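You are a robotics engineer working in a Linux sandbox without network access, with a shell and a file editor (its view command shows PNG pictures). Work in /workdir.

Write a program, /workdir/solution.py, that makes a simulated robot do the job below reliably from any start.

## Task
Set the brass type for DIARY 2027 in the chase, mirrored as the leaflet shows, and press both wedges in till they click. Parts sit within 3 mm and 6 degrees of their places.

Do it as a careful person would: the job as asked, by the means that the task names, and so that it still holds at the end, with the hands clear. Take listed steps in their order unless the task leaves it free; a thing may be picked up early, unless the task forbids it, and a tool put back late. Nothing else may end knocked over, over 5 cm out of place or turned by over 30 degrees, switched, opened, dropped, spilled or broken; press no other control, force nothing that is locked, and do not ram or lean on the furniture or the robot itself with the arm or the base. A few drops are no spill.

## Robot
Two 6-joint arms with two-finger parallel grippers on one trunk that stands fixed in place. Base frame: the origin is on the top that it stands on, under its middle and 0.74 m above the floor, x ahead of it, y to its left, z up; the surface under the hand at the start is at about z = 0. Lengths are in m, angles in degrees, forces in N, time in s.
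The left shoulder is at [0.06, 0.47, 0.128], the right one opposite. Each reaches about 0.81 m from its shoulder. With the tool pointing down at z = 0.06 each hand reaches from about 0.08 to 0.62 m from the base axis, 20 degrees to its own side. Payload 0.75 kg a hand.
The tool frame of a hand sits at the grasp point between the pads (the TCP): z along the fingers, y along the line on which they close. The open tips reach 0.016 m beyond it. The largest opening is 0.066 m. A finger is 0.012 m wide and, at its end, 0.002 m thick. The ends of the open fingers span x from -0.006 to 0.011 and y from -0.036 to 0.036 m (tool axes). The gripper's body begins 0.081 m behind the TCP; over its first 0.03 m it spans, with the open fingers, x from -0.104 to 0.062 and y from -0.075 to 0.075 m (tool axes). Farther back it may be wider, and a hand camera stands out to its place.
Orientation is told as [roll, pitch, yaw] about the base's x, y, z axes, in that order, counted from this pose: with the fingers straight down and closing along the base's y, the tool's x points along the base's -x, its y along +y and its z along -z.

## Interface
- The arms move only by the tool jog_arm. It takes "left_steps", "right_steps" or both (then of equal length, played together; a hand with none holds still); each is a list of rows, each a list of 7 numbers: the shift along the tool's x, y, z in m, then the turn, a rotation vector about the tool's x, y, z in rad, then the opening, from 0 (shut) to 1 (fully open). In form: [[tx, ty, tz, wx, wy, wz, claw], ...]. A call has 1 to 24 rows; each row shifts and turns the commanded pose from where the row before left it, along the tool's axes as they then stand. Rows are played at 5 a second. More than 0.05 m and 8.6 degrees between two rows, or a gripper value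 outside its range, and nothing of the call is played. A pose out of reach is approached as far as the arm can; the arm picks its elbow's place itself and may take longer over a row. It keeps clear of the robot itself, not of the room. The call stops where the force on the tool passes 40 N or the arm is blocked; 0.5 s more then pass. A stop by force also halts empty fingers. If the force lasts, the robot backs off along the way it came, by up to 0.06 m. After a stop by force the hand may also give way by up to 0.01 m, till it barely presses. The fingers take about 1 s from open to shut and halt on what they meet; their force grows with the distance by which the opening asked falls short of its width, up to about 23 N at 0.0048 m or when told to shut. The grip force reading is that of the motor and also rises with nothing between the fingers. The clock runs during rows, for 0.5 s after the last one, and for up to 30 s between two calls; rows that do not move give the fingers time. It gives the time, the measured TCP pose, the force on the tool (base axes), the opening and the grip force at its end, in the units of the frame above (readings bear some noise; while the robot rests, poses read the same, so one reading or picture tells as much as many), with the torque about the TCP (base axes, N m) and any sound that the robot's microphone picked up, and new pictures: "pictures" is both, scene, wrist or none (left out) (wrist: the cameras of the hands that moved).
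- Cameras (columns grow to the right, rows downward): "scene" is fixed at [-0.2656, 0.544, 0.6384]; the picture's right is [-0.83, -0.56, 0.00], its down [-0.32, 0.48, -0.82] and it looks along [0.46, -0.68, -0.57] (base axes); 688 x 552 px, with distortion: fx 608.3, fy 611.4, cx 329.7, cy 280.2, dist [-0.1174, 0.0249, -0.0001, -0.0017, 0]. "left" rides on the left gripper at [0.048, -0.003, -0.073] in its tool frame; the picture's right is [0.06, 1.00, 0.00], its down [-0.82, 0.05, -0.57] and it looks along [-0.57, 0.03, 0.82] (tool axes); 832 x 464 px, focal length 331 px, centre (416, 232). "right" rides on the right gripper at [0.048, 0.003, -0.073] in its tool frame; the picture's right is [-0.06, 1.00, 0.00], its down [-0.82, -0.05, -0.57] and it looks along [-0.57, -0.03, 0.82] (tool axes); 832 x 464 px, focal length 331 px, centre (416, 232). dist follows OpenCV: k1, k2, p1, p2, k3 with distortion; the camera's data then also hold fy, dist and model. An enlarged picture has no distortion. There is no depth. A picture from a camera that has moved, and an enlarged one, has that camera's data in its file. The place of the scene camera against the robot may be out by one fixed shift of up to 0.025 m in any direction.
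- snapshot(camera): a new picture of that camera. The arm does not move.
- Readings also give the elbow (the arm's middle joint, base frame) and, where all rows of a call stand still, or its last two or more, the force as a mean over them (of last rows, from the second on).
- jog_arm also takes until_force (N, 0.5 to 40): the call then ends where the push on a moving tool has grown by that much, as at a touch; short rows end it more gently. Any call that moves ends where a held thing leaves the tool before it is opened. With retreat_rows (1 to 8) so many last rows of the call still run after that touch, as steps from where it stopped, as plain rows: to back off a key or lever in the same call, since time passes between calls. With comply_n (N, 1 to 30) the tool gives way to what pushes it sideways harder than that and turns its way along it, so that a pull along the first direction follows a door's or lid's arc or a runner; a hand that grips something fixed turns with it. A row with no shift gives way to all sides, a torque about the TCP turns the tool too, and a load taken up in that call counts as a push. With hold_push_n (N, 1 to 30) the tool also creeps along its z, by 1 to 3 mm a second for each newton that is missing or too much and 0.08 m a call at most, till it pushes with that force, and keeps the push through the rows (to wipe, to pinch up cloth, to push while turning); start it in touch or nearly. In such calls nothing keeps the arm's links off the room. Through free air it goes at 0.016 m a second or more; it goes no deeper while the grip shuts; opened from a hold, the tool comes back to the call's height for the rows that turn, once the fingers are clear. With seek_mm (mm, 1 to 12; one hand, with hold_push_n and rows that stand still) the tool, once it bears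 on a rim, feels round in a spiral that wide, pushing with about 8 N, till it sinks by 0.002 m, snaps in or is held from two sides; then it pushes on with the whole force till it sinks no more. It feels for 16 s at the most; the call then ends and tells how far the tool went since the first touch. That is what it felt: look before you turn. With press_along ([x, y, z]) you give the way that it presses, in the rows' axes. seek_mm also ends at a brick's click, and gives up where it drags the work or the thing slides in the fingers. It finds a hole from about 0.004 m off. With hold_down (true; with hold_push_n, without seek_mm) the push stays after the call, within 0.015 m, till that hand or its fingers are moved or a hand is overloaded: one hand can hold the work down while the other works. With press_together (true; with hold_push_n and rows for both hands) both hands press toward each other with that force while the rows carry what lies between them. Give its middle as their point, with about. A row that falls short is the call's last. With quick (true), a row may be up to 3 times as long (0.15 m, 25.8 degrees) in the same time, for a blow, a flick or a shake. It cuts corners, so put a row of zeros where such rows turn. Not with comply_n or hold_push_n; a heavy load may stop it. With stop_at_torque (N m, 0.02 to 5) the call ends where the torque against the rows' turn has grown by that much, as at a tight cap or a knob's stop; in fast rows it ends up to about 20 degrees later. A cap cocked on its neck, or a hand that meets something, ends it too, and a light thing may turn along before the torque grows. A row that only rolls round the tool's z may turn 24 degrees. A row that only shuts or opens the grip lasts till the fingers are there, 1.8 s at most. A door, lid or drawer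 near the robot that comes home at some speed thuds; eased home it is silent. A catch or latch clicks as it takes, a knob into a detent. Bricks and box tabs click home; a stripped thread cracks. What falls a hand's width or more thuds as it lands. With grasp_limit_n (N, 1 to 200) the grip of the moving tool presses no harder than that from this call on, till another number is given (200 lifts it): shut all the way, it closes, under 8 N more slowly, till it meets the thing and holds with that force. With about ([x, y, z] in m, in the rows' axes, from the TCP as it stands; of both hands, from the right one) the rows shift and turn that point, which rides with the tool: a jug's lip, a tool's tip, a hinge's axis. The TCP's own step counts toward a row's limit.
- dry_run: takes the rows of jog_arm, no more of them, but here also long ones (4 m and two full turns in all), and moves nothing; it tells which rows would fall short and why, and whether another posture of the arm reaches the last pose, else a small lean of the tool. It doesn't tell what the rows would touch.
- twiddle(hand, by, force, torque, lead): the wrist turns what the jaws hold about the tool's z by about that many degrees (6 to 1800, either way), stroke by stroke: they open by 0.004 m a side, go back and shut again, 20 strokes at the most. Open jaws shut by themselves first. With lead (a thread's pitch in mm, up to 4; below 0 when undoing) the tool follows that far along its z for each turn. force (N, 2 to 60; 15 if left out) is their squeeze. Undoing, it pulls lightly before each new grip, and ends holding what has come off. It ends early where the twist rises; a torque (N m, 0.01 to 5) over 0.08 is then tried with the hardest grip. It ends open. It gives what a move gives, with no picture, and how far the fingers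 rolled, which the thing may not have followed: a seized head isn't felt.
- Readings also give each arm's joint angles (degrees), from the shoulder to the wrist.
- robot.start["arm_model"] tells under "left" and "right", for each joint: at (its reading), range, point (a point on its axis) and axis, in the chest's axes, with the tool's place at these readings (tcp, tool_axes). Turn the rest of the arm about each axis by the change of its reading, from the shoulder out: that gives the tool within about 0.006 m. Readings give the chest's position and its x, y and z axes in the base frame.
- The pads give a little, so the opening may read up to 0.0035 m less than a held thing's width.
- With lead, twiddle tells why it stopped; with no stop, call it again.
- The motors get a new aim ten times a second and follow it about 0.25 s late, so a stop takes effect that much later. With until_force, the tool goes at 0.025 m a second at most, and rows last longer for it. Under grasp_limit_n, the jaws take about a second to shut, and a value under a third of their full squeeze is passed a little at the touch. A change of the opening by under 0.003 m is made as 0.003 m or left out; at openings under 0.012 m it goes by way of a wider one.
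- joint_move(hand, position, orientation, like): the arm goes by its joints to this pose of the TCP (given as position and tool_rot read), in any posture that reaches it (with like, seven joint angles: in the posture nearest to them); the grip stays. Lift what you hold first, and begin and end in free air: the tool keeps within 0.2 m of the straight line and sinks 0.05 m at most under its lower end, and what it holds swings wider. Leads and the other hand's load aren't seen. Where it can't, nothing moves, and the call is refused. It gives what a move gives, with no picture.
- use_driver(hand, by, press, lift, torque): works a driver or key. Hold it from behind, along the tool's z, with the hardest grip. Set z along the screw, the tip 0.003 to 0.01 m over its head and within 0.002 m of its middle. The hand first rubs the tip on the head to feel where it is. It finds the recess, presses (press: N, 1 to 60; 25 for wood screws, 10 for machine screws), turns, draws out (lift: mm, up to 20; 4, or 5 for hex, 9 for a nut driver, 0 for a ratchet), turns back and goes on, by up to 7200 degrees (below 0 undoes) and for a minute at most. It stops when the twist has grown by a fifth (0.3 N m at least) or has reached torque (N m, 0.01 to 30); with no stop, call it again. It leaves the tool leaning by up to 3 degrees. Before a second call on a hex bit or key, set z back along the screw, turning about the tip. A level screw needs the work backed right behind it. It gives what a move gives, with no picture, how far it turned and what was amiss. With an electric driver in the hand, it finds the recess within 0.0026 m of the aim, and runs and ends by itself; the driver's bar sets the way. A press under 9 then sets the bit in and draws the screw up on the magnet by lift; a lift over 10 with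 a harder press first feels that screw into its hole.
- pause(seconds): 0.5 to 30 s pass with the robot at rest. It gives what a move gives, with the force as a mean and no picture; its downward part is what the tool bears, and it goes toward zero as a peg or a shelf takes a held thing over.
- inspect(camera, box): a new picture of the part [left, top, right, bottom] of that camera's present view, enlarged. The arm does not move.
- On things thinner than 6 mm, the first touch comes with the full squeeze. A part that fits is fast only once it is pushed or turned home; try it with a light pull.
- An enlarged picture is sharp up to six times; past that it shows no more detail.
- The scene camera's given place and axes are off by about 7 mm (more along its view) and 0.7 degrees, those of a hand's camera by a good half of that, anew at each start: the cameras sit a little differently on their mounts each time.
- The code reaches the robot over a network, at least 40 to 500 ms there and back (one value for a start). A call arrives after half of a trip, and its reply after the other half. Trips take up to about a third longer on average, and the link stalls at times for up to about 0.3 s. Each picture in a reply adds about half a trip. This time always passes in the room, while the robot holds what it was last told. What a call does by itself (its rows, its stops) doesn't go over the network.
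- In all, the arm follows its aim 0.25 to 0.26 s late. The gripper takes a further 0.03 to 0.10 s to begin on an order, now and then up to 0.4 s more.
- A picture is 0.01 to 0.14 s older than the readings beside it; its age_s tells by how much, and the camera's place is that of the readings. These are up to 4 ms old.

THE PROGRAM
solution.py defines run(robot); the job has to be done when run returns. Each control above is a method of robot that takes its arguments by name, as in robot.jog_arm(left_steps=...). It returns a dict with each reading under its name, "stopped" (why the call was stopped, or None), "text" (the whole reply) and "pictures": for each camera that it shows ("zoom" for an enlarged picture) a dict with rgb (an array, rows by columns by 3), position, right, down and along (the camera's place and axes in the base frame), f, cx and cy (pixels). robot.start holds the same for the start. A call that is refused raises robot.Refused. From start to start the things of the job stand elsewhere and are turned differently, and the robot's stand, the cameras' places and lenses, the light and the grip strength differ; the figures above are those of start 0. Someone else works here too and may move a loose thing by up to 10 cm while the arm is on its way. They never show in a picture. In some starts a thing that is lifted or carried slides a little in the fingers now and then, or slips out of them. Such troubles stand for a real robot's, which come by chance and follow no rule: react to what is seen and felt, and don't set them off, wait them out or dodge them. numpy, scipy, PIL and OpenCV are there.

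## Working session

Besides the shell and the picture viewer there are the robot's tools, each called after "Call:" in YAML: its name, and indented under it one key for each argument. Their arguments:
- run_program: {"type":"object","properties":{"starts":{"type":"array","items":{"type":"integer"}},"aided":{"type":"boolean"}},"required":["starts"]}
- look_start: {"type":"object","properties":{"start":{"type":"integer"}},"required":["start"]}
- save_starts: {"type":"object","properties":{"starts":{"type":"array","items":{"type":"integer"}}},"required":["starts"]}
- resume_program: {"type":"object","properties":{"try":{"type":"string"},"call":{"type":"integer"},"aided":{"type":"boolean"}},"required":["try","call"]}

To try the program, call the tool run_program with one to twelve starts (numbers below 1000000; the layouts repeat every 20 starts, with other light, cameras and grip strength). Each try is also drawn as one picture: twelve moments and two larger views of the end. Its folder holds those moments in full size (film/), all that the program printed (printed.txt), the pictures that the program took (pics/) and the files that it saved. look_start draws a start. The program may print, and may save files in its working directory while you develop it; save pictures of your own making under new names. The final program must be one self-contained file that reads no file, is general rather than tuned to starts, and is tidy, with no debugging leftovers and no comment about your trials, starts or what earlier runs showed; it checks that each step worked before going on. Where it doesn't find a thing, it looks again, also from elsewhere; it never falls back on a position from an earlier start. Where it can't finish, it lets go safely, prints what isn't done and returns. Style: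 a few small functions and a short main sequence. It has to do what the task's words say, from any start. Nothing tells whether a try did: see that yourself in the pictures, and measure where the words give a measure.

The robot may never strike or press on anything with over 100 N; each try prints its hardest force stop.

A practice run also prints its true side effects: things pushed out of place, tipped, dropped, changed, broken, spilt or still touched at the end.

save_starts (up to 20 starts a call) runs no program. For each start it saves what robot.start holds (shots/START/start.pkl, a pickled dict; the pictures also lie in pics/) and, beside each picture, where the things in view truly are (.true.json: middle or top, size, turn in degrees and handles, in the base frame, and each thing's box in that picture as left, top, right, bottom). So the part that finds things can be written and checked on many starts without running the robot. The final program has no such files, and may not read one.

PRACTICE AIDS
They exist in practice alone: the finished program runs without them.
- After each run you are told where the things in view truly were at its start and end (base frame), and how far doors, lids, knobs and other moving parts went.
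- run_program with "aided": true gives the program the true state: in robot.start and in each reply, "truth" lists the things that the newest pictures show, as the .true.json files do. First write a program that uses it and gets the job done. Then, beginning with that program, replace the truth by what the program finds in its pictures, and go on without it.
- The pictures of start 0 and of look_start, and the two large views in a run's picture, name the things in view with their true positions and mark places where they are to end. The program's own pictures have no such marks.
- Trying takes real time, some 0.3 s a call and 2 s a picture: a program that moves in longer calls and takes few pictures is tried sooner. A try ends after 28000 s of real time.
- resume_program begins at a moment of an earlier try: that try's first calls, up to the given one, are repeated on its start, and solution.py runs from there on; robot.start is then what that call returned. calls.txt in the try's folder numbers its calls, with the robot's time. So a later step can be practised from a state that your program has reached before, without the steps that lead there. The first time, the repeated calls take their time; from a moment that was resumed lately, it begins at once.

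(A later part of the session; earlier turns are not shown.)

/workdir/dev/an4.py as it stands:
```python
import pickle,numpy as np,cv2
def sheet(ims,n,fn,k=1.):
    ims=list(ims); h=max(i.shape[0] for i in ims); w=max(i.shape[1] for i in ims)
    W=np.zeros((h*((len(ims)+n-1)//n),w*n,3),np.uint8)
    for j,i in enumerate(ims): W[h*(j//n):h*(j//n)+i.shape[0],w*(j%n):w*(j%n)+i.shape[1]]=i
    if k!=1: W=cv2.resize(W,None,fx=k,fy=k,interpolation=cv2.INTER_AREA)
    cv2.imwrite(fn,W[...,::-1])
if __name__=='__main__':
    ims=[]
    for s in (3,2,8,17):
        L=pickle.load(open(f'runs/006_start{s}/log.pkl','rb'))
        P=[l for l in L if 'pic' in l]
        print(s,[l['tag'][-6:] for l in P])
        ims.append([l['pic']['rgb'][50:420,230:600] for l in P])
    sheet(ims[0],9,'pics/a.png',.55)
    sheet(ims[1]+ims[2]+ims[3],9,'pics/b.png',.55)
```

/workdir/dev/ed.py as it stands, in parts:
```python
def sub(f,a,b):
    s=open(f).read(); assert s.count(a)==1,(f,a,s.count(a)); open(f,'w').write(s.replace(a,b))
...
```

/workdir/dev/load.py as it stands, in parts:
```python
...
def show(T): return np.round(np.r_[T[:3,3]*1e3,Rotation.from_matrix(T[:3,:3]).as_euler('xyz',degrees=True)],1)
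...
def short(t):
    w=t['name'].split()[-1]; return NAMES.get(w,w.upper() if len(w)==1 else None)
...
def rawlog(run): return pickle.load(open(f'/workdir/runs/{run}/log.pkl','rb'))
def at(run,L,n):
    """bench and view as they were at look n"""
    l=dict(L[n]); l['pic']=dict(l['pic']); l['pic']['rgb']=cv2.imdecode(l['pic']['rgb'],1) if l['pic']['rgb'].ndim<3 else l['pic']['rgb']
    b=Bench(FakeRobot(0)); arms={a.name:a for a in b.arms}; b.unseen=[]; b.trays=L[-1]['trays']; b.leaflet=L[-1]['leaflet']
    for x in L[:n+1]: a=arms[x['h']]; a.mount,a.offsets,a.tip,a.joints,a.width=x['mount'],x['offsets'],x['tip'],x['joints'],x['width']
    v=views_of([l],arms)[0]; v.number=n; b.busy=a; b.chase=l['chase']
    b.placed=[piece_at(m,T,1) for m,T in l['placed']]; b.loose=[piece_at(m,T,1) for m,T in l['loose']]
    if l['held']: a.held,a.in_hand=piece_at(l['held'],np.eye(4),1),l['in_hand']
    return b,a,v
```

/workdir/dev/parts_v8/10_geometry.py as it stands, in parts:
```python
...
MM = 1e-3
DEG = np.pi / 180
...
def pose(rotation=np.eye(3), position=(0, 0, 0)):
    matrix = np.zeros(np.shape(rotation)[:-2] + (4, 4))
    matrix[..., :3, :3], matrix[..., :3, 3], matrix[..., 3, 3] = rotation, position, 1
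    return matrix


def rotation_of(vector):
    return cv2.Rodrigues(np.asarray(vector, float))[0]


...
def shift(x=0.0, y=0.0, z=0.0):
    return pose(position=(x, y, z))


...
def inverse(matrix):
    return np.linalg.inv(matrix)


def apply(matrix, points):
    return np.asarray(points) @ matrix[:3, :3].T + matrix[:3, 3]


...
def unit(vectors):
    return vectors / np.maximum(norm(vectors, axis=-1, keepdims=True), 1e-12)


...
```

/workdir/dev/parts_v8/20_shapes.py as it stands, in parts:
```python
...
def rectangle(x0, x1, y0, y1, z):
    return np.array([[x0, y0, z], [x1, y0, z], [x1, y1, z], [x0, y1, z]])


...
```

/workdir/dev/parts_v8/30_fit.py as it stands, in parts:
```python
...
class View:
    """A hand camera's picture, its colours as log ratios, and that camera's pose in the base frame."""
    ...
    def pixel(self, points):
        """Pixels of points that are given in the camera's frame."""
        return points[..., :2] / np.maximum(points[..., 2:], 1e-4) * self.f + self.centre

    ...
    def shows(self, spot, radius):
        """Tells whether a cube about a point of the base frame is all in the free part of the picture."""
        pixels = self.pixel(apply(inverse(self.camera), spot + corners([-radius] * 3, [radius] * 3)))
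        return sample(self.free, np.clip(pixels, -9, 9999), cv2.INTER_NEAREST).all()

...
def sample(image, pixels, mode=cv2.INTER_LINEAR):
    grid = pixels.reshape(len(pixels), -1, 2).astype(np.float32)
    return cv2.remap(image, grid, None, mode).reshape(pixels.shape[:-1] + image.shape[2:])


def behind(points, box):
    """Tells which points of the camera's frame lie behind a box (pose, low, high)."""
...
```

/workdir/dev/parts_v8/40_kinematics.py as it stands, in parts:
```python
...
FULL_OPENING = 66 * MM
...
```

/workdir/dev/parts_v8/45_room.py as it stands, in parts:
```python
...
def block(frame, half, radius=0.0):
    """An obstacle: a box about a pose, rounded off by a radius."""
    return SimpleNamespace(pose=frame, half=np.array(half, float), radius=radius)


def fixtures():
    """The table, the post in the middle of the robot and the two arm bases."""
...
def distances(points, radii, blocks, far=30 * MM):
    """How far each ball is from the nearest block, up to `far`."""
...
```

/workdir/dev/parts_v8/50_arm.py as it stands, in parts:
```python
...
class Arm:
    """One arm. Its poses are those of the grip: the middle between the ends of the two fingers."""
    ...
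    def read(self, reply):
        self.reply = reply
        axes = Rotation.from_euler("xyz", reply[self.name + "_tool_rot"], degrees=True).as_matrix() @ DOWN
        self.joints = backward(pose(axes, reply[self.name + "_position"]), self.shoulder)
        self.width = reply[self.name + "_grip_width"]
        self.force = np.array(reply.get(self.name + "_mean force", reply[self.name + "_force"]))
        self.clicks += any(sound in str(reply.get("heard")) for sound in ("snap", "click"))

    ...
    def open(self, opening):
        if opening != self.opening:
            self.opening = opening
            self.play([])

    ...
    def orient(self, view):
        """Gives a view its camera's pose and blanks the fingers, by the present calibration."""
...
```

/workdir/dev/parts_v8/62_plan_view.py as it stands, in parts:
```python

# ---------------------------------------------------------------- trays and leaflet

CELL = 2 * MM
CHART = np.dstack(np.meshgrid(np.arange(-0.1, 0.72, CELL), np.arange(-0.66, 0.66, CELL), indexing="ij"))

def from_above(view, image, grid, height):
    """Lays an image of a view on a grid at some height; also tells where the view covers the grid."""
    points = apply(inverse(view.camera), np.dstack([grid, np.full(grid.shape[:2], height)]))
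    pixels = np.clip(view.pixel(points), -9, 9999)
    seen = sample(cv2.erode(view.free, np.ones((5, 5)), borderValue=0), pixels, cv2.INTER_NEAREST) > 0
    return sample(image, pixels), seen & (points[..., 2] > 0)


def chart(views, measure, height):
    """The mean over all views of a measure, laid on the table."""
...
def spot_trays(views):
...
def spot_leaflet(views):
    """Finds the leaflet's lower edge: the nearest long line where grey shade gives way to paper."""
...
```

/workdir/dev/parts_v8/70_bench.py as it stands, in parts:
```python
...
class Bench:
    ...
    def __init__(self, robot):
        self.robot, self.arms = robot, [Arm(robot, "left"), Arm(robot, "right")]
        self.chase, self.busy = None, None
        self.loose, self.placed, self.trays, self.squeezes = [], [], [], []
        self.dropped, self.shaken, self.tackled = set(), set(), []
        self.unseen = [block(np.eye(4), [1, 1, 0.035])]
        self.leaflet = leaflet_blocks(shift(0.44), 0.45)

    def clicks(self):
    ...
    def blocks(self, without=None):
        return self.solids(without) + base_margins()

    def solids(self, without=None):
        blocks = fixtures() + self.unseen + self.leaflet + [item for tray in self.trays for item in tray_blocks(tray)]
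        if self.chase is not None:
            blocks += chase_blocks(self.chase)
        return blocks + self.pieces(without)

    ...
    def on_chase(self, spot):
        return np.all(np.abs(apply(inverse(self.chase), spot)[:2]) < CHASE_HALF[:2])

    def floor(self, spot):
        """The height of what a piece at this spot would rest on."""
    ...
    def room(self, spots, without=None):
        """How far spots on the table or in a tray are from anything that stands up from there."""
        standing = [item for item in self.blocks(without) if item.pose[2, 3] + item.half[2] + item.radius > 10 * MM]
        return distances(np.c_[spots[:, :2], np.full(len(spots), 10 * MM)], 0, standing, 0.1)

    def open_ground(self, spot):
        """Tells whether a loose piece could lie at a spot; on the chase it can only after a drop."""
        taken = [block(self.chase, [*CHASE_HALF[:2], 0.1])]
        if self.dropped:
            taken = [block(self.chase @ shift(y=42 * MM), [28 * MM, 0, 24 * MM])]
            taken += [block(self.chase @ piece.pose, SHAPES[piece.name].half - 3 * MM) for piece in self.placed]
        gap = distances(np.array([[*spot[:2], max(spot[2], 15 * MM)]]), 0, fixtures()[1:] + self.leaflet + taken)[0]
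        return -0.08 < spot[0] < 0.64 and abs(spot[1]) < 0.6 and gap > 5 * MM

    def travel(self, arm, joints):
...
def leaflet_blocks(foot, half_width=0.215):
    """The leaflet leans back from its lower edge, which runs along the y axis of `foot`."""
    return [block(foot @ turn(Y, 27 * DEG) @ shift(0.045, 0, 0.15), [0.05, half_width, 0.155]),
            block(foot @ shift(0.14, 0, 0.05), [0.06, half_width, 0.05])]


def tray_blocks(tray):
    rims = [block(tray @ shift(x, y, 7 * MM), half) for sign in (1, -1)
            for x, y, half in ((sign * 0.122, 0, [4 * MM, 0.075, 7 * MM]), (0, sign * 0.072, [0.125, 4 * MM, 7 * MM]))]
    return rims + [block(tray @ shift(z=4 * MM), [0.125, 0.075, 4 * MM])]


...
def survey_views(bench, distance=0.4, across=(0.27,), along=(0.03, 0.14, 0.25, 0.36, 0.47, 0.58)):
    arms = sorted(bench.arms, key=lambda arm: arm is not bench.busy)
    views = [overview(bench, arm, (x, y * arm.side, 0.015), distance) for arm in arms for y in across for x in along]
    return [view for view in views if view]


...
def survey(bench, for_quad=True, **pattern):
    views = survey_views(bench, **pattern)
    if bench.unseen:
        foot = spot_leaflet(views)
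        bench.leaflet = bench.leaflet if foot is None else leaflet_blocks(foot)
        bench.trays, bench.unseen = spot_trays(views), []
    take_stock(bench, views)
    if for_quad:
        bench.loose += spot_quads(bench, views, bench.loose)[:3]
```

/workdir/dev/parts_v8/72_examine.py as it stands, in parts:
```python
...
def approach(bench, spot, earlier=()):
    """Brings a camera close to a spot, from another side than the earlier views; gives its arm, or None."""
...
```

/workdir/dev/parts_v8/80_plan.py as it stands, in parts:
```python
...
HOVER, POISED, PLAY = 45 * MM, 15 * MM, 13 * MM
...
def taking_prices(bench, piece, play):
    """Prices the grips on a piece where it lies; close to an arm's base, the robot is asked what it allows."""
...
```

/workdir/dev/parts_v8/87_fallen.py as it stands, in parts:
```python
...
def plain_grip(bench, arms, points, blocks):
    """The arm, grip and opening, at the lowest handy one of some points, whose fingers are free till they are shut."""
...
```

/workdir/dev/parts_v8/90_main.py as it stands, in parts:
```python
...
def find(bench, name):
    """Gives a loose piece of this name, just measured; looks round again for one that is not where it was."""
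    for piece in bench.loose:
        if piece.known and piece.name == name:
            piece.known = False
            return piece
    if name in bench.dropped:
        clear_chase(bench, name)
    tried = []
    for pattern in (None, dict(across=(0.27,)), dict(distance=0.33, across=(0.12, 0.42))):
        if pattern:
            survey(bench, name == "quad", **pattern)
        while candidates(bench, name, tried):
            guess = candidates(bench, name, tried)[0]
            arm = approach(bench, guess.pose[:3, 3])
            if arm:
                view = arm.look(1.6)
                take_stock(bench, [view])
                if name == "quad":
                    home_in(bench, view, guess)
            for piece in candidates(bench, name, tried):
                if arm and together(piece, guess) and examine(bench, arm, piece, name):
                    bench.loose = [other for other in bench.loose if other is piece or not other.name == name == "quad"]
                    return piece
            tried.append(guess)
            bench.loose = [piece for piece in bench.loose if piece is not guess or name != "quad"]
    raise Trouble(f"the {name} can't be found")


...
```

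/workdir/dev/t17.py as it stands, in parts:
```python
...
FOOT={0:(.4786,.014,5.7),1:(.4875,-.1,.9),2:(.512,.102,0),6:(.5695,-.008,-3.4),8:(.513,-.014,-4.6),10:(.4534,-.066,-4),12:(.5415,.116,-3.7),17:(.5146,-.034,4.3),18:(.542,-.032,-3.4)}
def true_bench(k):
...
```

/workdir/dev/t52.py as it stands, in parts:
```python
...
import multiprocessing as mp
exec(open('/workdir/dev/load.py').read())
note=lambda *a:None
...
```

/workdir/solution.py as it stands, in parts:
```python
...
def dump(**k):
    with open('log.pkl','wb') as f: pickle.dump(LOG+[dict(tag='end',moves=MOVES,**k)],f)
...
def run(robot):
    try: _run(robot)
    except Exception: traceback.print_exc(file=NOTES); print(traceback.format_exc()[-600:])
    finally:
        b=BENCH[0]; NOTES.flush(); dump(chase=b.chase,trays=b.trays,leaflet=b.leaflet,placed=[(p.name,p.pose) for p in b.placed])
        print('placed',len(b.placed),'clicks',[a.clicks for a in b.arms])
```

View /workdir/pics/a.png

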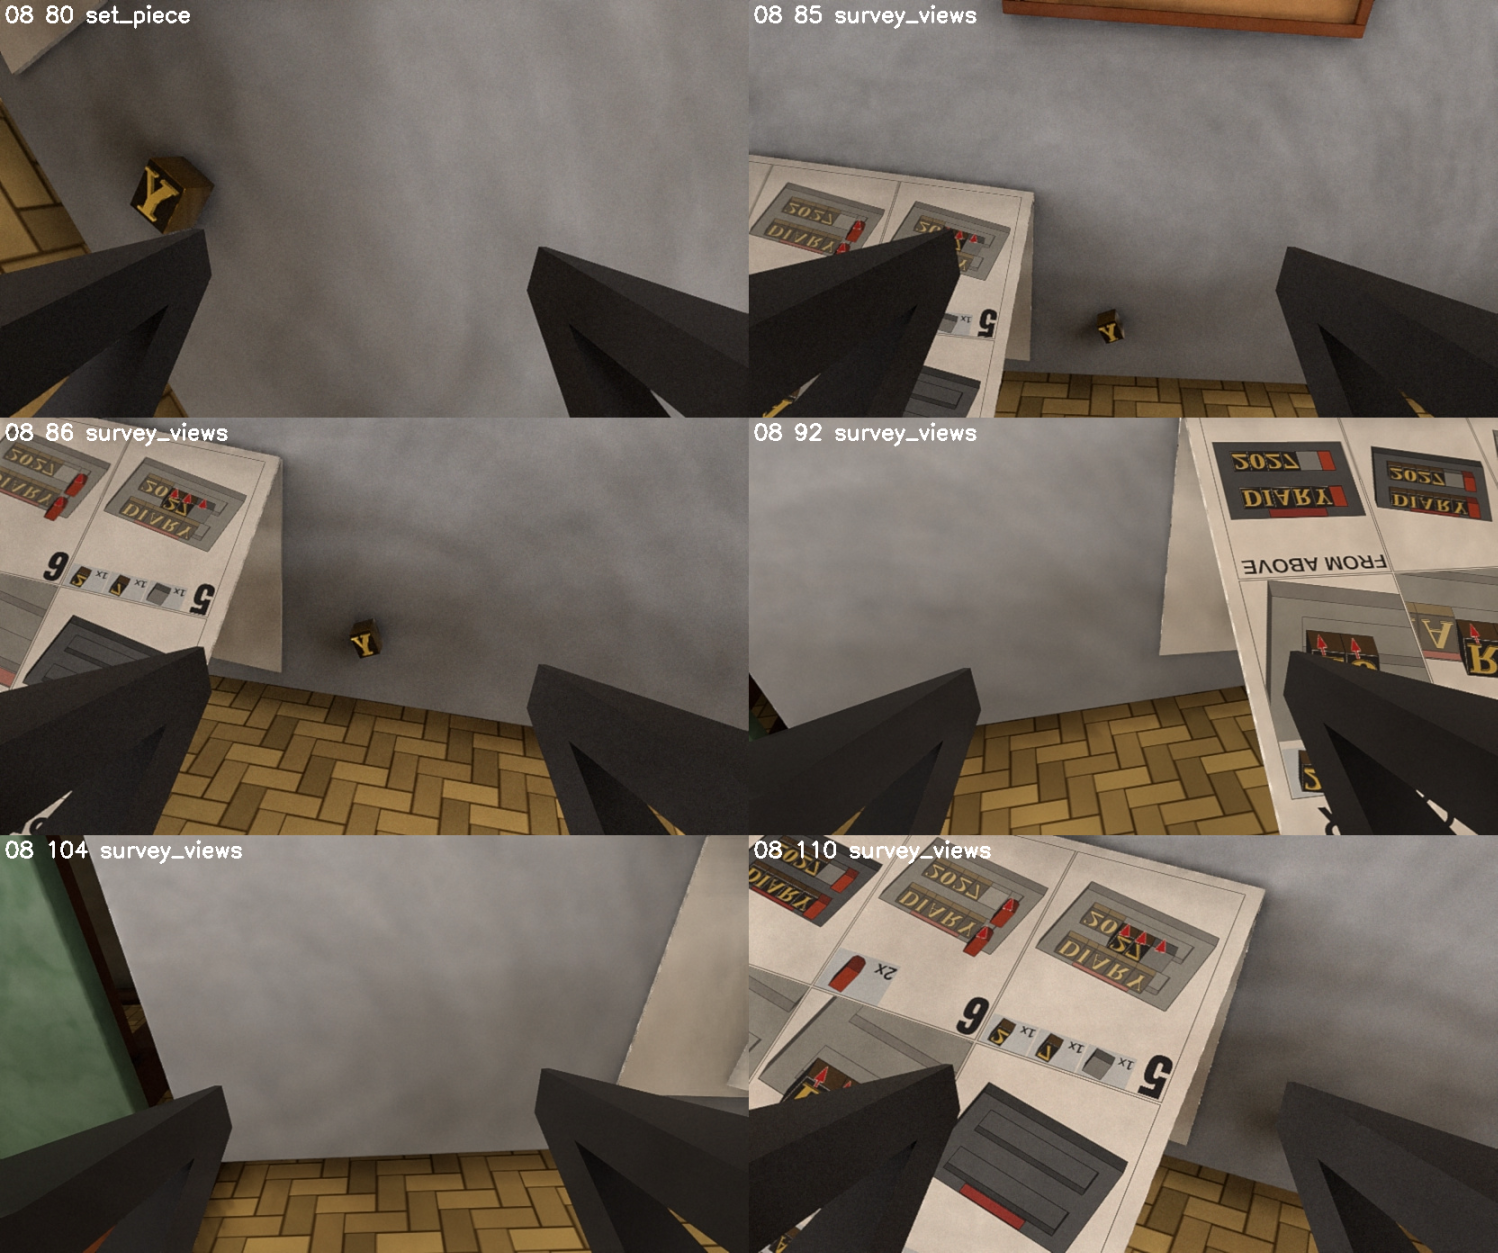

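```bash
cd /workdir && cat > dev/t53.py <<'E'
exec(open('/workdir/dev/load.py').read())
C=0.004; G=np.dstack(np.meshgrid(np.arange(-0.25,0.95,C),np.arange(-0.85,0.85,C),indexing='ij'))
runs={}
for p in sorted(glob.glob('/workdir/runs/02[78]_*/log.pkl')): runs[int(p.split('start')[1].split('/')[0])%20]=p.split('/')[-2]
ims=[]
for k in sorted(runs):
    L=rawlog(runs[k]); tot=np.zeros(G.shape[:2]+(3,)); cnt=np.zeros(G.shape[:2])
    ns=[n for n,l in enumerate(L[:-1]) if l['tag']=='survey'][:12]
    for n in ns:
        b,a,v=at('',L,n); im,seen=from_above(v,v.rgb,G,0); tot+=im*seen[...,None]; cnt+=seen
    im=np.uint8(np.clip(tot/np.maximum(cnt,1)[...,None]*1.3,0,255))
    px=lambda x,y:(int((y+.85)/C),int((x+.25)/C))
    cv2.rectangle(im,px(-.08,-.6),px(.64,.6),(0,255,0),1); cv2.line(im,px(.72,-.85),px(.72,.85),(255,0,255),1)
    im=np.ascontiguousarray(im[::-1,::-1]); cv2.putText(im,str(k),(5,20),0,.7,(255,255,255),2); ims.append(im)
sheet(ims,4,'pics/a.png',1.0); print(sorted(runs))
E
python dev/t53.py; python - <<'E'
import glob,json
f=sorted(glob.glob('/workdir/shots/8/pics/*true.json'))[0]; print(f,open(f).read()[:600])
E
```

```text
[0, 1, 2, 3, 4, 5, 6, 7, 8, 9, 10, 11, 12, 13, 16, 17, 18, 19]
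/workdir/shots/8/pics/000_left.true.json {"time_s": 0.0, "things": [{"name": "type chase", "centre": [0.168, 0.085, 0.01], "size": [0.141, 0.096, 0.02], "yaw": 26.0, "tilt": 0, "foot_top_z": [0.0, 0.02]}, {"name": "type letter d", "centre": [0.44, 0.005, 0.012], "size": [0.021, 0.025, 0.023], "yaw": -128.0, "tilt": 0, "foot_top_z": [0.0, 0.023], "box": [174, 139, 214, 176]}, {"name": "type letter i", "centre": [0.427, 0.204, 0.006], "size": [0.011, 0.025, 0.023], "yaw": 13.0, "tilt": 90, "foot_top_z": [0.0, 0.011], "box": [373, 142, 402, 169]}, {"name": "type letter a", "centre": [0.351, 0.225, 0.02], "size": [0.021, 0.025, 0.023], "
```

View /workdir/pics/a.png

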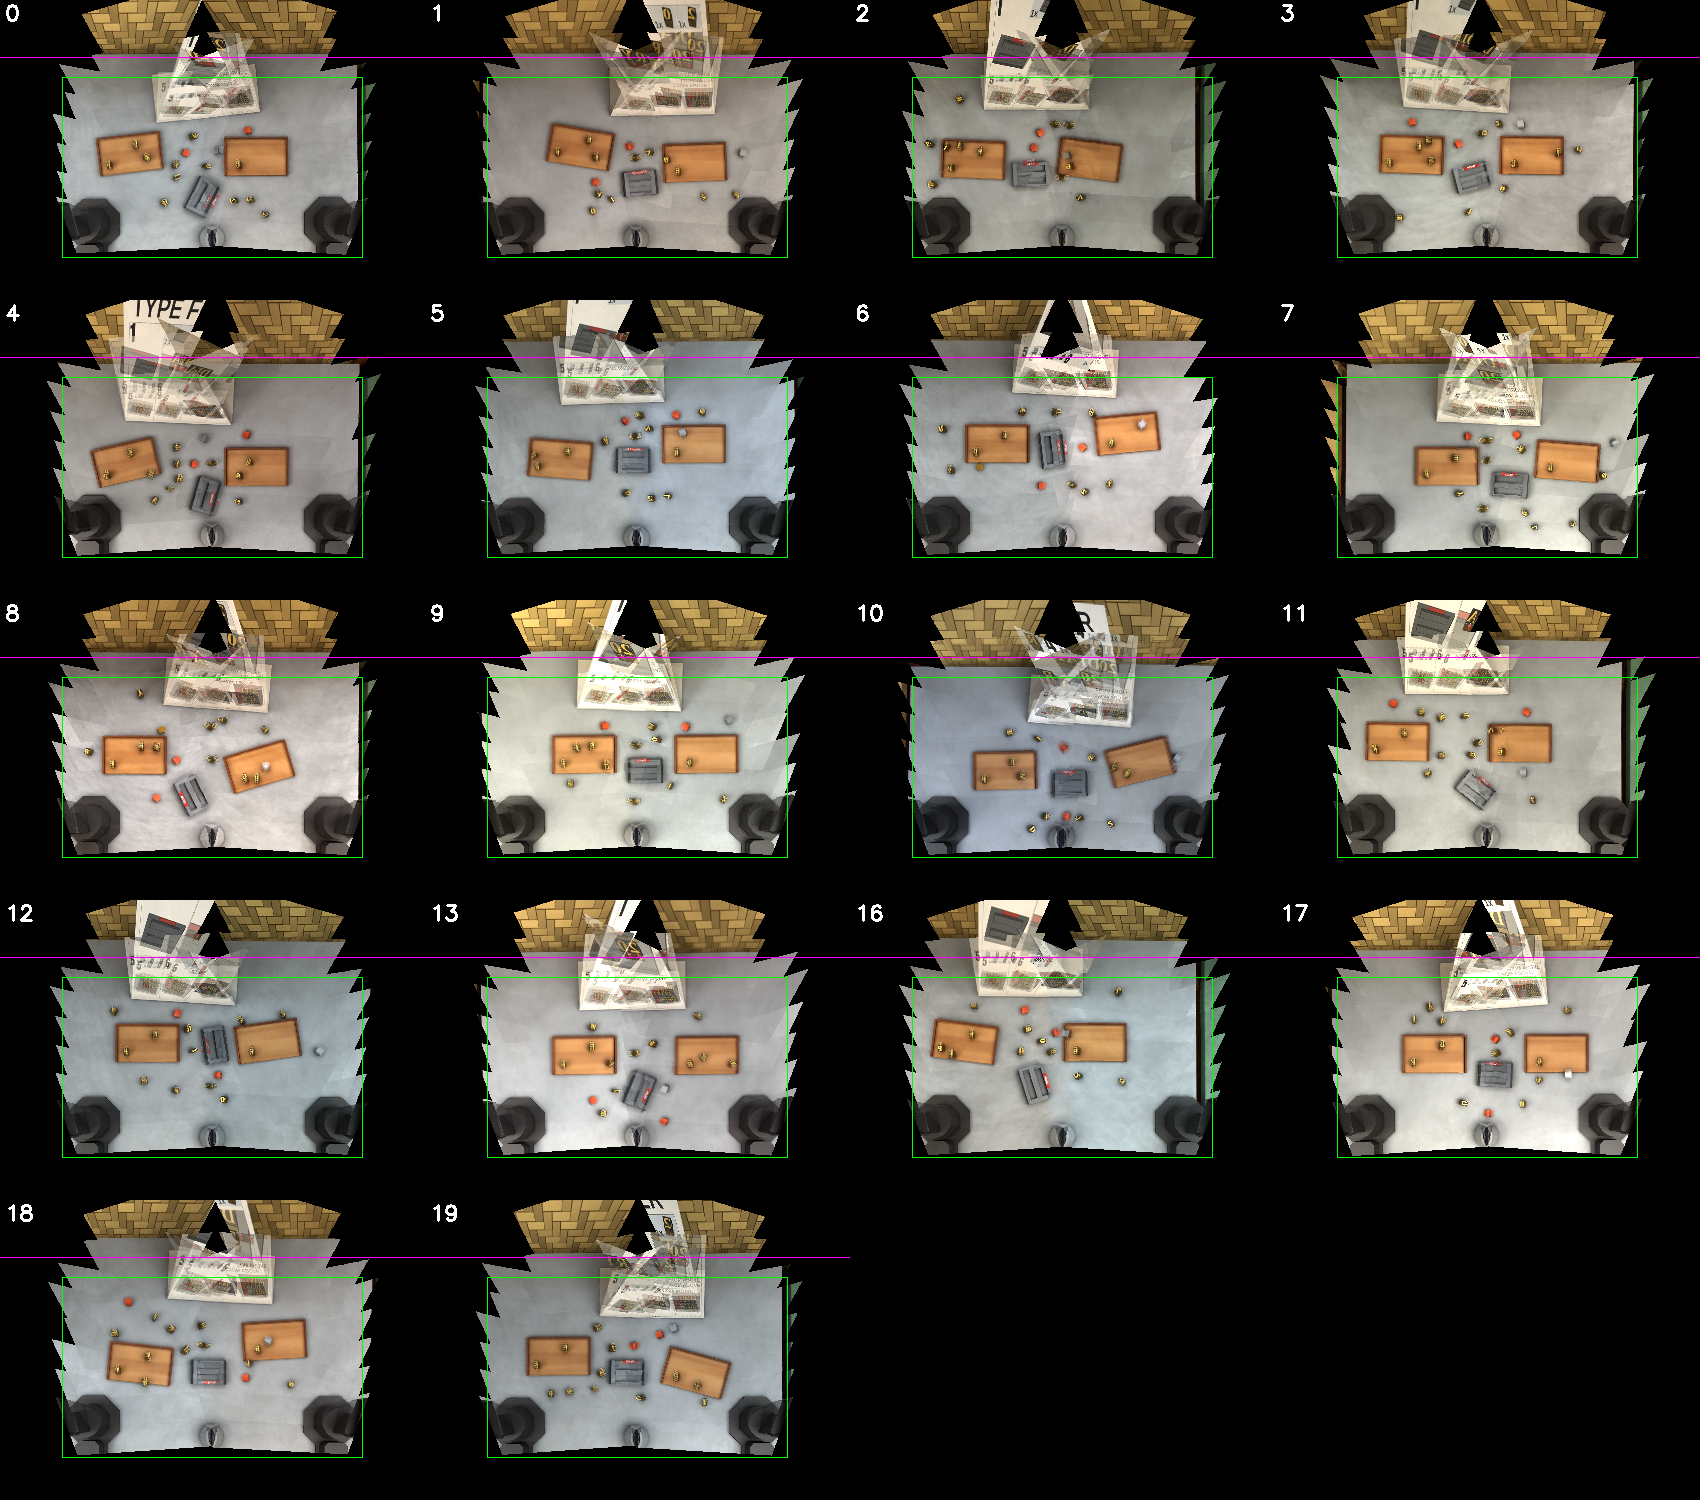

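```bash
cd /workdir && cat > dev/t54.py <<'E'
exec(open('/workdir/dev/load.py').read())
import json
P=[]
for f in glob.glob('/workdir/shots/*/pics/*true.json'):
    for x in json.load(open(f))['things']:
        if short(x) and 'galley' not in x['name']: P.append(x['centre']+[int(f.split('/')[3])%20])
P=np.unique(np.round(P,3),axis=0); print(len(P),P.min(0),P.max(0))
d=np.hypot(P[:,0]-.06,np.abs(P[:,1])-.47); print('to nearest shoulder',np.sort(d)[[0,1,2,-6,-5,-4,-3,-2,-1]].round(3))
for key in (-P[:,0],-np.abs(P[:,1]),P[:,0]): print(P[np.argsort(key)[:5]][:,[0,1,3]].tolist())
for run in ('028_start108','028_start110','028_start107','028_start106'):
    L=rawlog(run); ns=[n for n,l in enumerate(L[:-1]) if l['tag']=='survey'][:12]
    for i,j in ((4,5),(10,11)):
        v,w=at('',L,ns[i])[2],at('',L,ns[j])[2]
        best=[]
        for x in np.arange(.68,1.6,.01):
            ys,zs=np.meshgrid(np.arange(-.8,.8,.003),np.arange(-.7,.1,.003)); G=np.dstack([np.full(ys.shape,x),ys,zs]); ims=[];ok=True
            for u in (v,w):
                px=np.clip(u.pixel(apply(inverse(u.camera),G)),-9,9999); ims.append(sample(u.log[...,1],px)); ok=ok&(sample(np.uint8(u.brass)*u.free,px,cv2.INTER_NEAREST)>0)
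            a,b=[(im-cv2.GaussianBlur(im,(0,0),5))[ok] for im in ims]
            if ok.sum()>300: best.append((round(float(np.corrcoef(a,b)[0,1]),2),round(x,2)))
        print(run,sorted(best)[-2:])
E
python dev/t54.py
```

```text
277 [ 0.031 -0.508  0.006  0.   ] [ 0.573  0.518  0.02  19.   ]
to nearest shoulder [0.13  0.136 0.149 0.587 0.592 0.595 0.601 0.622 0.623]
[[0.573, -0.223, 16.0], [0.565, 0.289, 8.0], [0.559, -0.295, 14.0], [0.551, 0.4, 2.0], [0.531, 0.332, 18.0]]
[[0.378, 0.518, 2.0], [0.216, 0.51, 2.0], [0.365, -0.508, 7.0], [0.338, 0.488, 8.0], [0.431, 0.472, 6.0]]
[[0.031, -0.193, 7.0], [0.036, 0.12, 10.0], [0.043, -0.341, 7.0], [0.051, -0.197, 10.0], [0.065, -0.113, 13.0]]
028_start108 [(0.4, np.float64(0.74)), (0.41, np.float64(0.72))]
028_start108 [(0.39, np.float64(0.71)), (0.4, np.float64(0.72))]
028_start110 [(0.22, np.float64(0.7)), (0.22, np.float64(0.72))]
028_start110 [(0.26, np.float64(0.74)), (0.28, np.float64(0.73))]
028_start107 [(0.27, np.float64(0.76)), (0.34, np.float64(0.75))]
028_start107 [(0.21, np.float64(0.75)), (0.23, np.float64(0.74))]
028_start106 [(0.28, np.float64(0.84)), (0.32, np.float64(0.83))]
028_start106 [(0.38, np.float64(0.85)), (0.41, np.float64(0.84))]
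```

```bash
cd /workdir && python - <<'E'
exec(open('dev/ed.py').read())
f='parts/62_plan_view.py'
sub(f,'# ---------------------------------------------------------------- trays and leaflet','# ---------------------------------------------------------------- trays, leaflet and wall')
sub(f,'np.arange(-0.1, 0.72, CELL)','np.arange(-0.1, 0.84, CELL)')
s=open(f).read().rstrip('\n')
open(f,'w').write(s+'''


def spot_wall(views):
    """How far ahead the grey table gives way to the wall."""
    coloured = chart(views, lambda view: ~view.grey, 0) > 0.8
    beyond = (coloured.sum(1) * CELL > 0.4) & (CHART[:, 0, 0] > 0.62)
    return CHART[beyond.argmax() if beyond.any() else -1, 0, 0]


''')
E
tail -12 parts/62_plan_view.py | cat -A | tail -5; head -3 parts/64_pieces.py
cat > dev/t55.py <<'E'
exec(open('/workdir/dev/load.py').read())
import multiprocessing as mp
def job(run):
    L=rawlog(run); ns=[n for n,l in enumerate(L[:-1]) if l['tag']=='survey'][:12]
    V=[at('',L,n)[2] for n in ns]; foot=spot_leaflet(V)
    col=chart(V,lambda v:~v.grey,0)>.8; w=col.sum(1)*CELL; x=CHART[:,0,0]; wall=spot_wall(V)
    return int(run.split('start')[1])%20,run,round(wall,3),'before',round(w[(x>.62)&(x<wall-.015)].max(),2),'after',round(w[(x>wall)].max(),2),'leaflet',show(foot)[[0,1,5]],show(L[-1]['leaflet'][1].pose@shift(-.14))[[0,1,5]],len(spot_trays(V)),len(L[-1]['trays'])
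runs=[p.split('/')[-2] for p in sorted(glob.glob('/workdir/runs/02[4678]_*/log.pkl'))]
with mp.Pool(2) as P:
    for r in sorted(P.map(job,runs,1),key=lambda r:r[:2]): print(*r)
E
OMP_NUM_THREADS=1 python dev/t55.py; cat dev/t17.py
```

```text
    coloured = chart(views, lambda view: ~view.grey, 0) > 0.8$
    beyond = (coloured.sum(1) * CELL > 0.4) & (CHART[:, 0, 0] > 0.62)$
    return CHART[beyond.argmax() if beyond.any() else -1, 0, 0]$
$
$


# ---------------------------------------------------------------- spotting the loose pieces
0 028_start100 0.734 before 0.08 after 0.84 leaflet [478.5  14.    6. ] [478.6  14.    5.7] 2 2
1 028_start101 0.736 before 0.03 after 0.64 leaflet [ 488.1 -104.     1.1] [ 488.6 -104.     1.4] 2 2
2 027_start82 0.74 before 0.07 after 0.64 leaflet [510.5 104.   -0.3] [512. 104.   0.] 2 2
2 028_start102 0.74 before 0.07 after 0.61 leaflet [510.5 102.   -0.3] [509.5 102.    0.3] 2 2
3 027_start83 0.748 before 0.02 after 0.63 leaflet [506.7 124.   -4. ] [508.7 124.   -4. ] 2 2
3 028_start103 0.748 before 0.05 after 0.57 leaflet [506.8 124.   -3.1] [507.4 124.   -3.4] 2 2
4 027_start84 0.694 before 0.05 after 0.56 leaflet [456.6 132.   -2.9] [456.6 132.   -2.9] 2 2
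4 028_start104 0.694 before 0.07 after 0.55 leaflet [457.4 134.   -2.3] [458.  134.   -2.6] 2 2
5 027_start85 0.786 before 0.04 after 0.65 leaflet [537.1  96.    1.7] [537.6  96.    1.4] 2 2
5 028_start105 0.784 before 0.03 after 0.68 leaflet [533.6  96.    1.4] [535.6  96.    1.4] 2 2
6 024_start66 0.788 before 0.06 after 0.77 leaflet [567.6  -8.   -2.6] [567.6  -8.   -3.1] 2 2
6 026_start46 0.788 before 0.06 after 0.76 leaflet [567.6  -8.   -2.6] [567.6  -8.   -2.6] 2 2
6 028_start106 0.788 before 0.05 after 0.81 leaflet [567.6  -8.   -2.6] [567.6  -8.   -2.6] 2 2
7 027_start87 0.696 before 0.1 after 0.78 leaflet [453.8  -6.   -2.3] [453.8  -6.   -2.3] 2 2
7 028_start107 0.696 before 0.05 after 0.79 leaflet [451.7  -6.   -2.9] [451.7  -6.   -2.6] 2 2
8 027_start88 0.74 before 0.07 after 0.77 leaflet [512.9 -14.   -4.6] [512.9 -14.   -4.6] 2 2
8 028_start108 0.74 before 0.03 after 0.78 leaflet [513.  -12.   -4.6] [511.1 -12.   -4.3] 2 2
9 026_start69 0.746 before 0.03 after 0.77 leaflet [509.3  32.   -2.3] [509.3  32.   -2.3] 2 2
9 028_start109 0.746 before 0.04 after 0.73 leaflet [509.   34.   -1.7] [509.   34.   -1.7] 2 2
10 024_start70 0.682 before 0.07 after 0.8 leaflet [452.6 -68.   -2.9] [452.6 -68.   -2.9] 2 2
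10 026_start70 0.682 before 0.07 after 0.79 leaflet [449.2 -70.   -2.3] [449.2 -70.   -2.3] 2 2
10 028_start110 0.684 before 0.02 after 0.68 leaflet [449.6 -70.   -2. ] [449.6 -70.   -2. ] 2 2
11 026_start71 0.79 before 0.08 after 0.63 leaflet [573.2 122.   -0.6] [573.2 122.   -0.6] 2 2
11 028_start111 0.79 before 0.14 after 0.64 leaflet [571.4 120.    0.3] [572. 120.   0.] 2 2
12 024_start72 0.784 before 0.05 after 0.62 leaflet [539.4 114.   -3.7] [539.4 114.   -3.7] 2 2
12 027_start92 0.784 before 0.02 after 0.65 leaflet [538.8 114.   -3.4] [538.8 114.   -3.4] 2 2
13 024_start73 0.74 before 0.02 after 0.84 leaflet [508.  16.   0.] [508.  16.   0.] 2 2
13 027_start93 0.742 before 0.07 after 0.68 leaflet [510.  14.   0.] [510.  14.   0.] 2 2
14 024_start74 0.8 before 0.05 after 0.73 leaflet [563.5 -10.   -3.1] [563.5 -10.   -3.1] 2 2
14 026_start74 0.802 before 0.07 after 0.72 leaflet [563.5 -10.   -3.1] [563.5 -10.   -3.1] 2 2
15 026_start75 0.752 before 0.04 after 0.67 leaflet [486. -58.   2.] [486. -58.   2.] 2 2
16 027_start76 0.79 before 0.12 after 0.61 leaflet [564. 128.   0.] [563.3 128.   -0.6] 2 2
17 027_start77 0.748 before 0.05 after 0.78 leaflet [514.4 -34.    4. ] [514.4 -34.    4. ] 2 2
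18 027_start78 0.798 before 0.03 after 0.8 leaflet [542.4 -30.   -3.1] [542.7 -30.   -2.6] 2 2
19 027_start79 0.738 before 0.03 after 0.73 leaflet [478.8 -58.   -1.1] [478.8 -58.   -1.1] 2 2
exec(open('/workdir/dev/load.py').read())
from lay import truth
import json
FOOT={0:(.4786,.014,5.7),1:(.4875,-.1,.9),2:(.512,.102,0),6:(.5695,-.008,-3.4),8:(.513,-.014,-4.6),10:(.4534,-.066,-4),12:(.5415,.116,-3.7),17:(.5146,-.034,4.3),18:(.542,-.032,-3.4)}
def true_bench(k):
    b=Bench(FakeRobot(k)); b.unseen=[]; T=truth(k); b.leaflet=[]
    for t in T:
        c=np.array(t['centre']); R=turn(Z,t['yaw']*DEG); n=short(t)
        if 'chase' in t['name']: b.chase=shift(*c[:2])@R
        elif 'galley' in t['name']: b.trays.append(shift(*c[:2])@R)
        elif 'leaflet' in t['name']: b.leaflet=leaflet_blocks(shift(*c[:2])@turn(Z,(t['yaw']+90)*DEG)@shift(-.095))
        else: b.loose.append(piece_at(n,shift(*c)@R@(turn(Y,-90*DEG) if t['tilt']>60 else np.eye(4)),1))
    if k in FOOT: b.leaflet=leaflet_blocks(shift(*FOOT[k][:2])@turn(Z,FOOT[k][2]*DEG))
    if not b.leaflet:
        xs=[p.pose[0,3] for p in b.loose if abs(p.pose[1,3])<.15]; b.leaflet=leaflet_blocks(shift(max(max(xs)+.045,.46)),.15)
    return b
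Arm.allowed=lambda *a:True
if __name__=='__main__':
  for k in map(int,sys.argv[1:]):
    b=true_bench(k); out=[]; t0=time.time()
    order=[(r,i) for r in (0,1) for i in range(5)]+[(0,5),(1,5)]
    for r,i in order:
        name=ROWS[r][i]; x=.0545-sum(2*SHAPES[n].half[0] for n in ROWS[r][:i])-SHAPES[name].half[0]
        seat=shift(x,.023*(1-2*r),.010+SHAPES[name].half[2])
        P=[p for p in b.loose if p.name==name]
        if not P: out.append(name+'?'); continue
        p=P[0]; s=name+':'
        for hop in range(4):
            m=plan(b,p,seat,PLAY,(2.7,5,8,12)[hop])
            if not m: s+='FAIL'; break
            ln=lambda T:round(np.degrees(np.arccos(np.clip(-(T@m.grip)[2,2],-1,1))))
            s+=f"{m.arm.name[0]}{ln(p.pose)}"
            if m.stop is None:
                s+=f"/{ln(b.chase@m.seat)}" if ln(b.chase@m.seat)!=ln(p.pose) else ''; break
            s+=f">({m.stop[0,3]:.2f},{m.stop[1,3]:.2f})"; p.pose=m.stop
        b.loose=[q for q in b.loose if q is not p]; p.pose=seat; b.placed.append(p); out.append(s)
    print(k,' '.join(out),round(time.time()-t0),'s',flush=True)
```

```bash
cd /workdir && python - <<'E'
exec(open('dev/ed.py').read())
f='parts/62_plan_view.py'
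s=open(f).read().rstrip('\n'); open(f,'w').write(s+'\n')
f='parts/70_bench.py'
sub(f,'''        self.leaflet = leaflet_blocks(shift(0.44), 0.45)
''','''        self.leaflet, self.wall = leaflet_blocks(shift(0.44), 0.45), wall_block(0.68)
''')
sub(f,'''        blocks = fixtures() + self.unseen + self.leaflet + [item for tray in self.trays for item in tray_blocks(tray)]
''','''        blocks = fixtures() + self.unseen + self.leaflet + [self.wall]
        blocks += [item for tray in self.trays for item in tray_blocks(tray)]
''')
sub(f,'''        gap = distances(np.array([[*spot[:2], max(spot[2], 15 * MM)]]), 0, fixtures()[1:] + self.leaflet + taken)[0]
        return -0.08 < spot[0] < 0.64 and abs(spot[1]) < 0.6 and gap > 5 * MM
''','''        taken += fixtures()[1:] + self.leaflet + [self.wall]
        gap = distances(np.array([[*spot[:2], max(spot[2], 15 * MM)]]), 0, taken)[0]
        return spot[0] > -0.1 and abs(spot[1]) < 0.65 and gap > 5 * MM
''')
sub(f,'''def tray_blocks(tray):''','''def wall_block(x):
    return block(shift(x + 1), [1 + 5 * MM, 1, 1])


def tray_blocks(tray):''')
sub(f,'''        bench.trays, bench.unseen = spot_trays(views), []
''','''        bench.trays, bench.wall, bench.unseen = spot_trays(views), wall_block(spot_wall(views)), []
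''')
f='parts/90_main.py'
sub(f,'''    for pattern in (None, dict(across=(0.27,)), dict(distance=0.33, across=(0.12, 0.42))):
''','''    closer = dict(distance=0.33, across=(0.12, 0.44), along=np.arange(-0.05, 0.7, 0.1))
    for pattern in (None, dict(across=(0.27,)), closer):
''')
sub('dev/logging.inc','leaflet=b.leaflet,','leaflet=b.leaflet,wall=b.wall,')
sub('dev/load.py',"b.leaflet=L[-1]['leaflet']\n","b.leaflet=L[-1]['leaflet']; b.wall=L[-1].get('wall',wall_block(.74))\n")
E
cat > dev/t56.py <<'E'
# where a moved piece can be seen, approached and gripped
exec(open('/workdir/dev/t17.py').read().split("if __name__")[0])
import multiprocessing as mp
WALL=dict(zip(range(20),[.734,.736,.74,.748,.694,.785,.788,.696,.74,.746,.683,.79,.784,.74,.8,.752,.79,.748,.798,.738]))
FOOT.update({3:(.507,.124,-3.5),4:(.457,.133,-2.7),5:(.536,.096,1.4),7:(.453,-.006,-2.5),9:(.509,.033,-2),11:(.572,.121,0),13:(.509,.015,0),14:(.5635,-.01,-3),15:(.486,-.058,2),16:(.564,.128,0),19:(.479,-.058,-1)})
def fake_views(b,**pattern):
    def travel(arm,joints): arm.joints=joints; b.busy=arm
    b.travel=travel
    def look(arm,zoom=1,middle=(416,116)):
        size=np.rint(arm.frame/zoom); low=np.rint(np.clip(np.array(middle)-size/2,0,arm.frame-size)); k=arm.frame[0]/size[0]
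        v=View(dict(rgb=np.zeros((464,832,3),np.uint8),f=arm.focal*k,cx=(416-low[0])*k,cy=(232-low[1])*k),np.eye(4)); v.arm,v.joints,v.width=arm,arm.joints,FULL_OPENING; arm.orient(v); return v
    Arm.look=look
    return survey_views(b,**pattern)
def job(k):
    b=true_bench(k); b.wall=wall_block(WALL[k]); rng=np.random.default_rng(k); out=[]
    V=fake_views(b)+fake_views(b,distance=0.33,across=(0.12,0.44),along=np.arange(-0.05,0.7,0.1))
    for p in list(b.loose):
        if p.name in 'EP6': continue
        home=p.pose
        for a in np.arange(0,360,30):
            s=home[:3,3]+np.r_[np.cos(a*DEG),np.sin(a*DEG),0]*rng.uniform(.06,.1)
            if b.room(s[None],p)[0]<.02 or b.on_chase(s): continue
            s[2]=home[2,3]-b.floor(home[:3,3])+b.floor(s); p.pose=pose(rotation_of(Z*rng.uniform(-3,3))@home[:3,:3],s)
            hide=[(x.pose,-x.half,x.half) for x in b.leaflet+fixtures()[1:]]
            seen=sum(v.shows(s,.016) and unit(v.camera[:3,3]-s)[2]>.6 and not any(behind(apply(inverse(v.camera),s[None]),(inverse(v.camera)@x[0],x[1],x[2]))[0] for x in hide) for v in V)
            ok=b.open_ground(s); near=approach(b,s) is not None
            take=np.isfinite(taking_prices(b,p,PLAY)).any() or np.isfinite(taking_prices(b,p,PLAY/2)).any()
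            fish=take
            if not take:
                try: plain_grip(b,b.arms,[(*s[:2],z*MM) for z in (4,14,24,30,37)],b.blocks(p)); fish=True
                except Trouble: pass
            out.append((k,p.name,*np.round(s[:2],3).tolist(),int(seen),bool(ok),near,bool(take),bool(fish),round(float(b.room(s[None],p)[0]),3)))
        p.pose=home
    return out
if __name__=='__main__':
    with mp.Pool(2) as P: R=sum(P.map(job,range(20),1),[])
    pickle.dump(R,open('/tmp/moved.pkl','wb'))
    print(len(R),'unseen',sum(r[4]==0 for r in R),'not open',sum(not r[5] for r in R),'no approach',sum(not r[6] for r in R),'no take',sum(not r[7] for r in R),'no fish',sum(not r[8] for r in R))
    for r in R:
        if not all(r[4:8]): print(r)
E
time OMP_NUM_THREADS=1 OPENBLAS_NUM_THREADS=1 python dev/t56.py > /tmp/o56.txt; head -90 /tmp/o56.txt
```

```text
1833 unseen 1 not open 0 no approach 0 no take 0 no fish 0
(2, '0', 0.304, 0.0, 0, True, True, True, True, 0.023)
real	3m33.719s
user	6m43.116s
sys	0m6.210s
```

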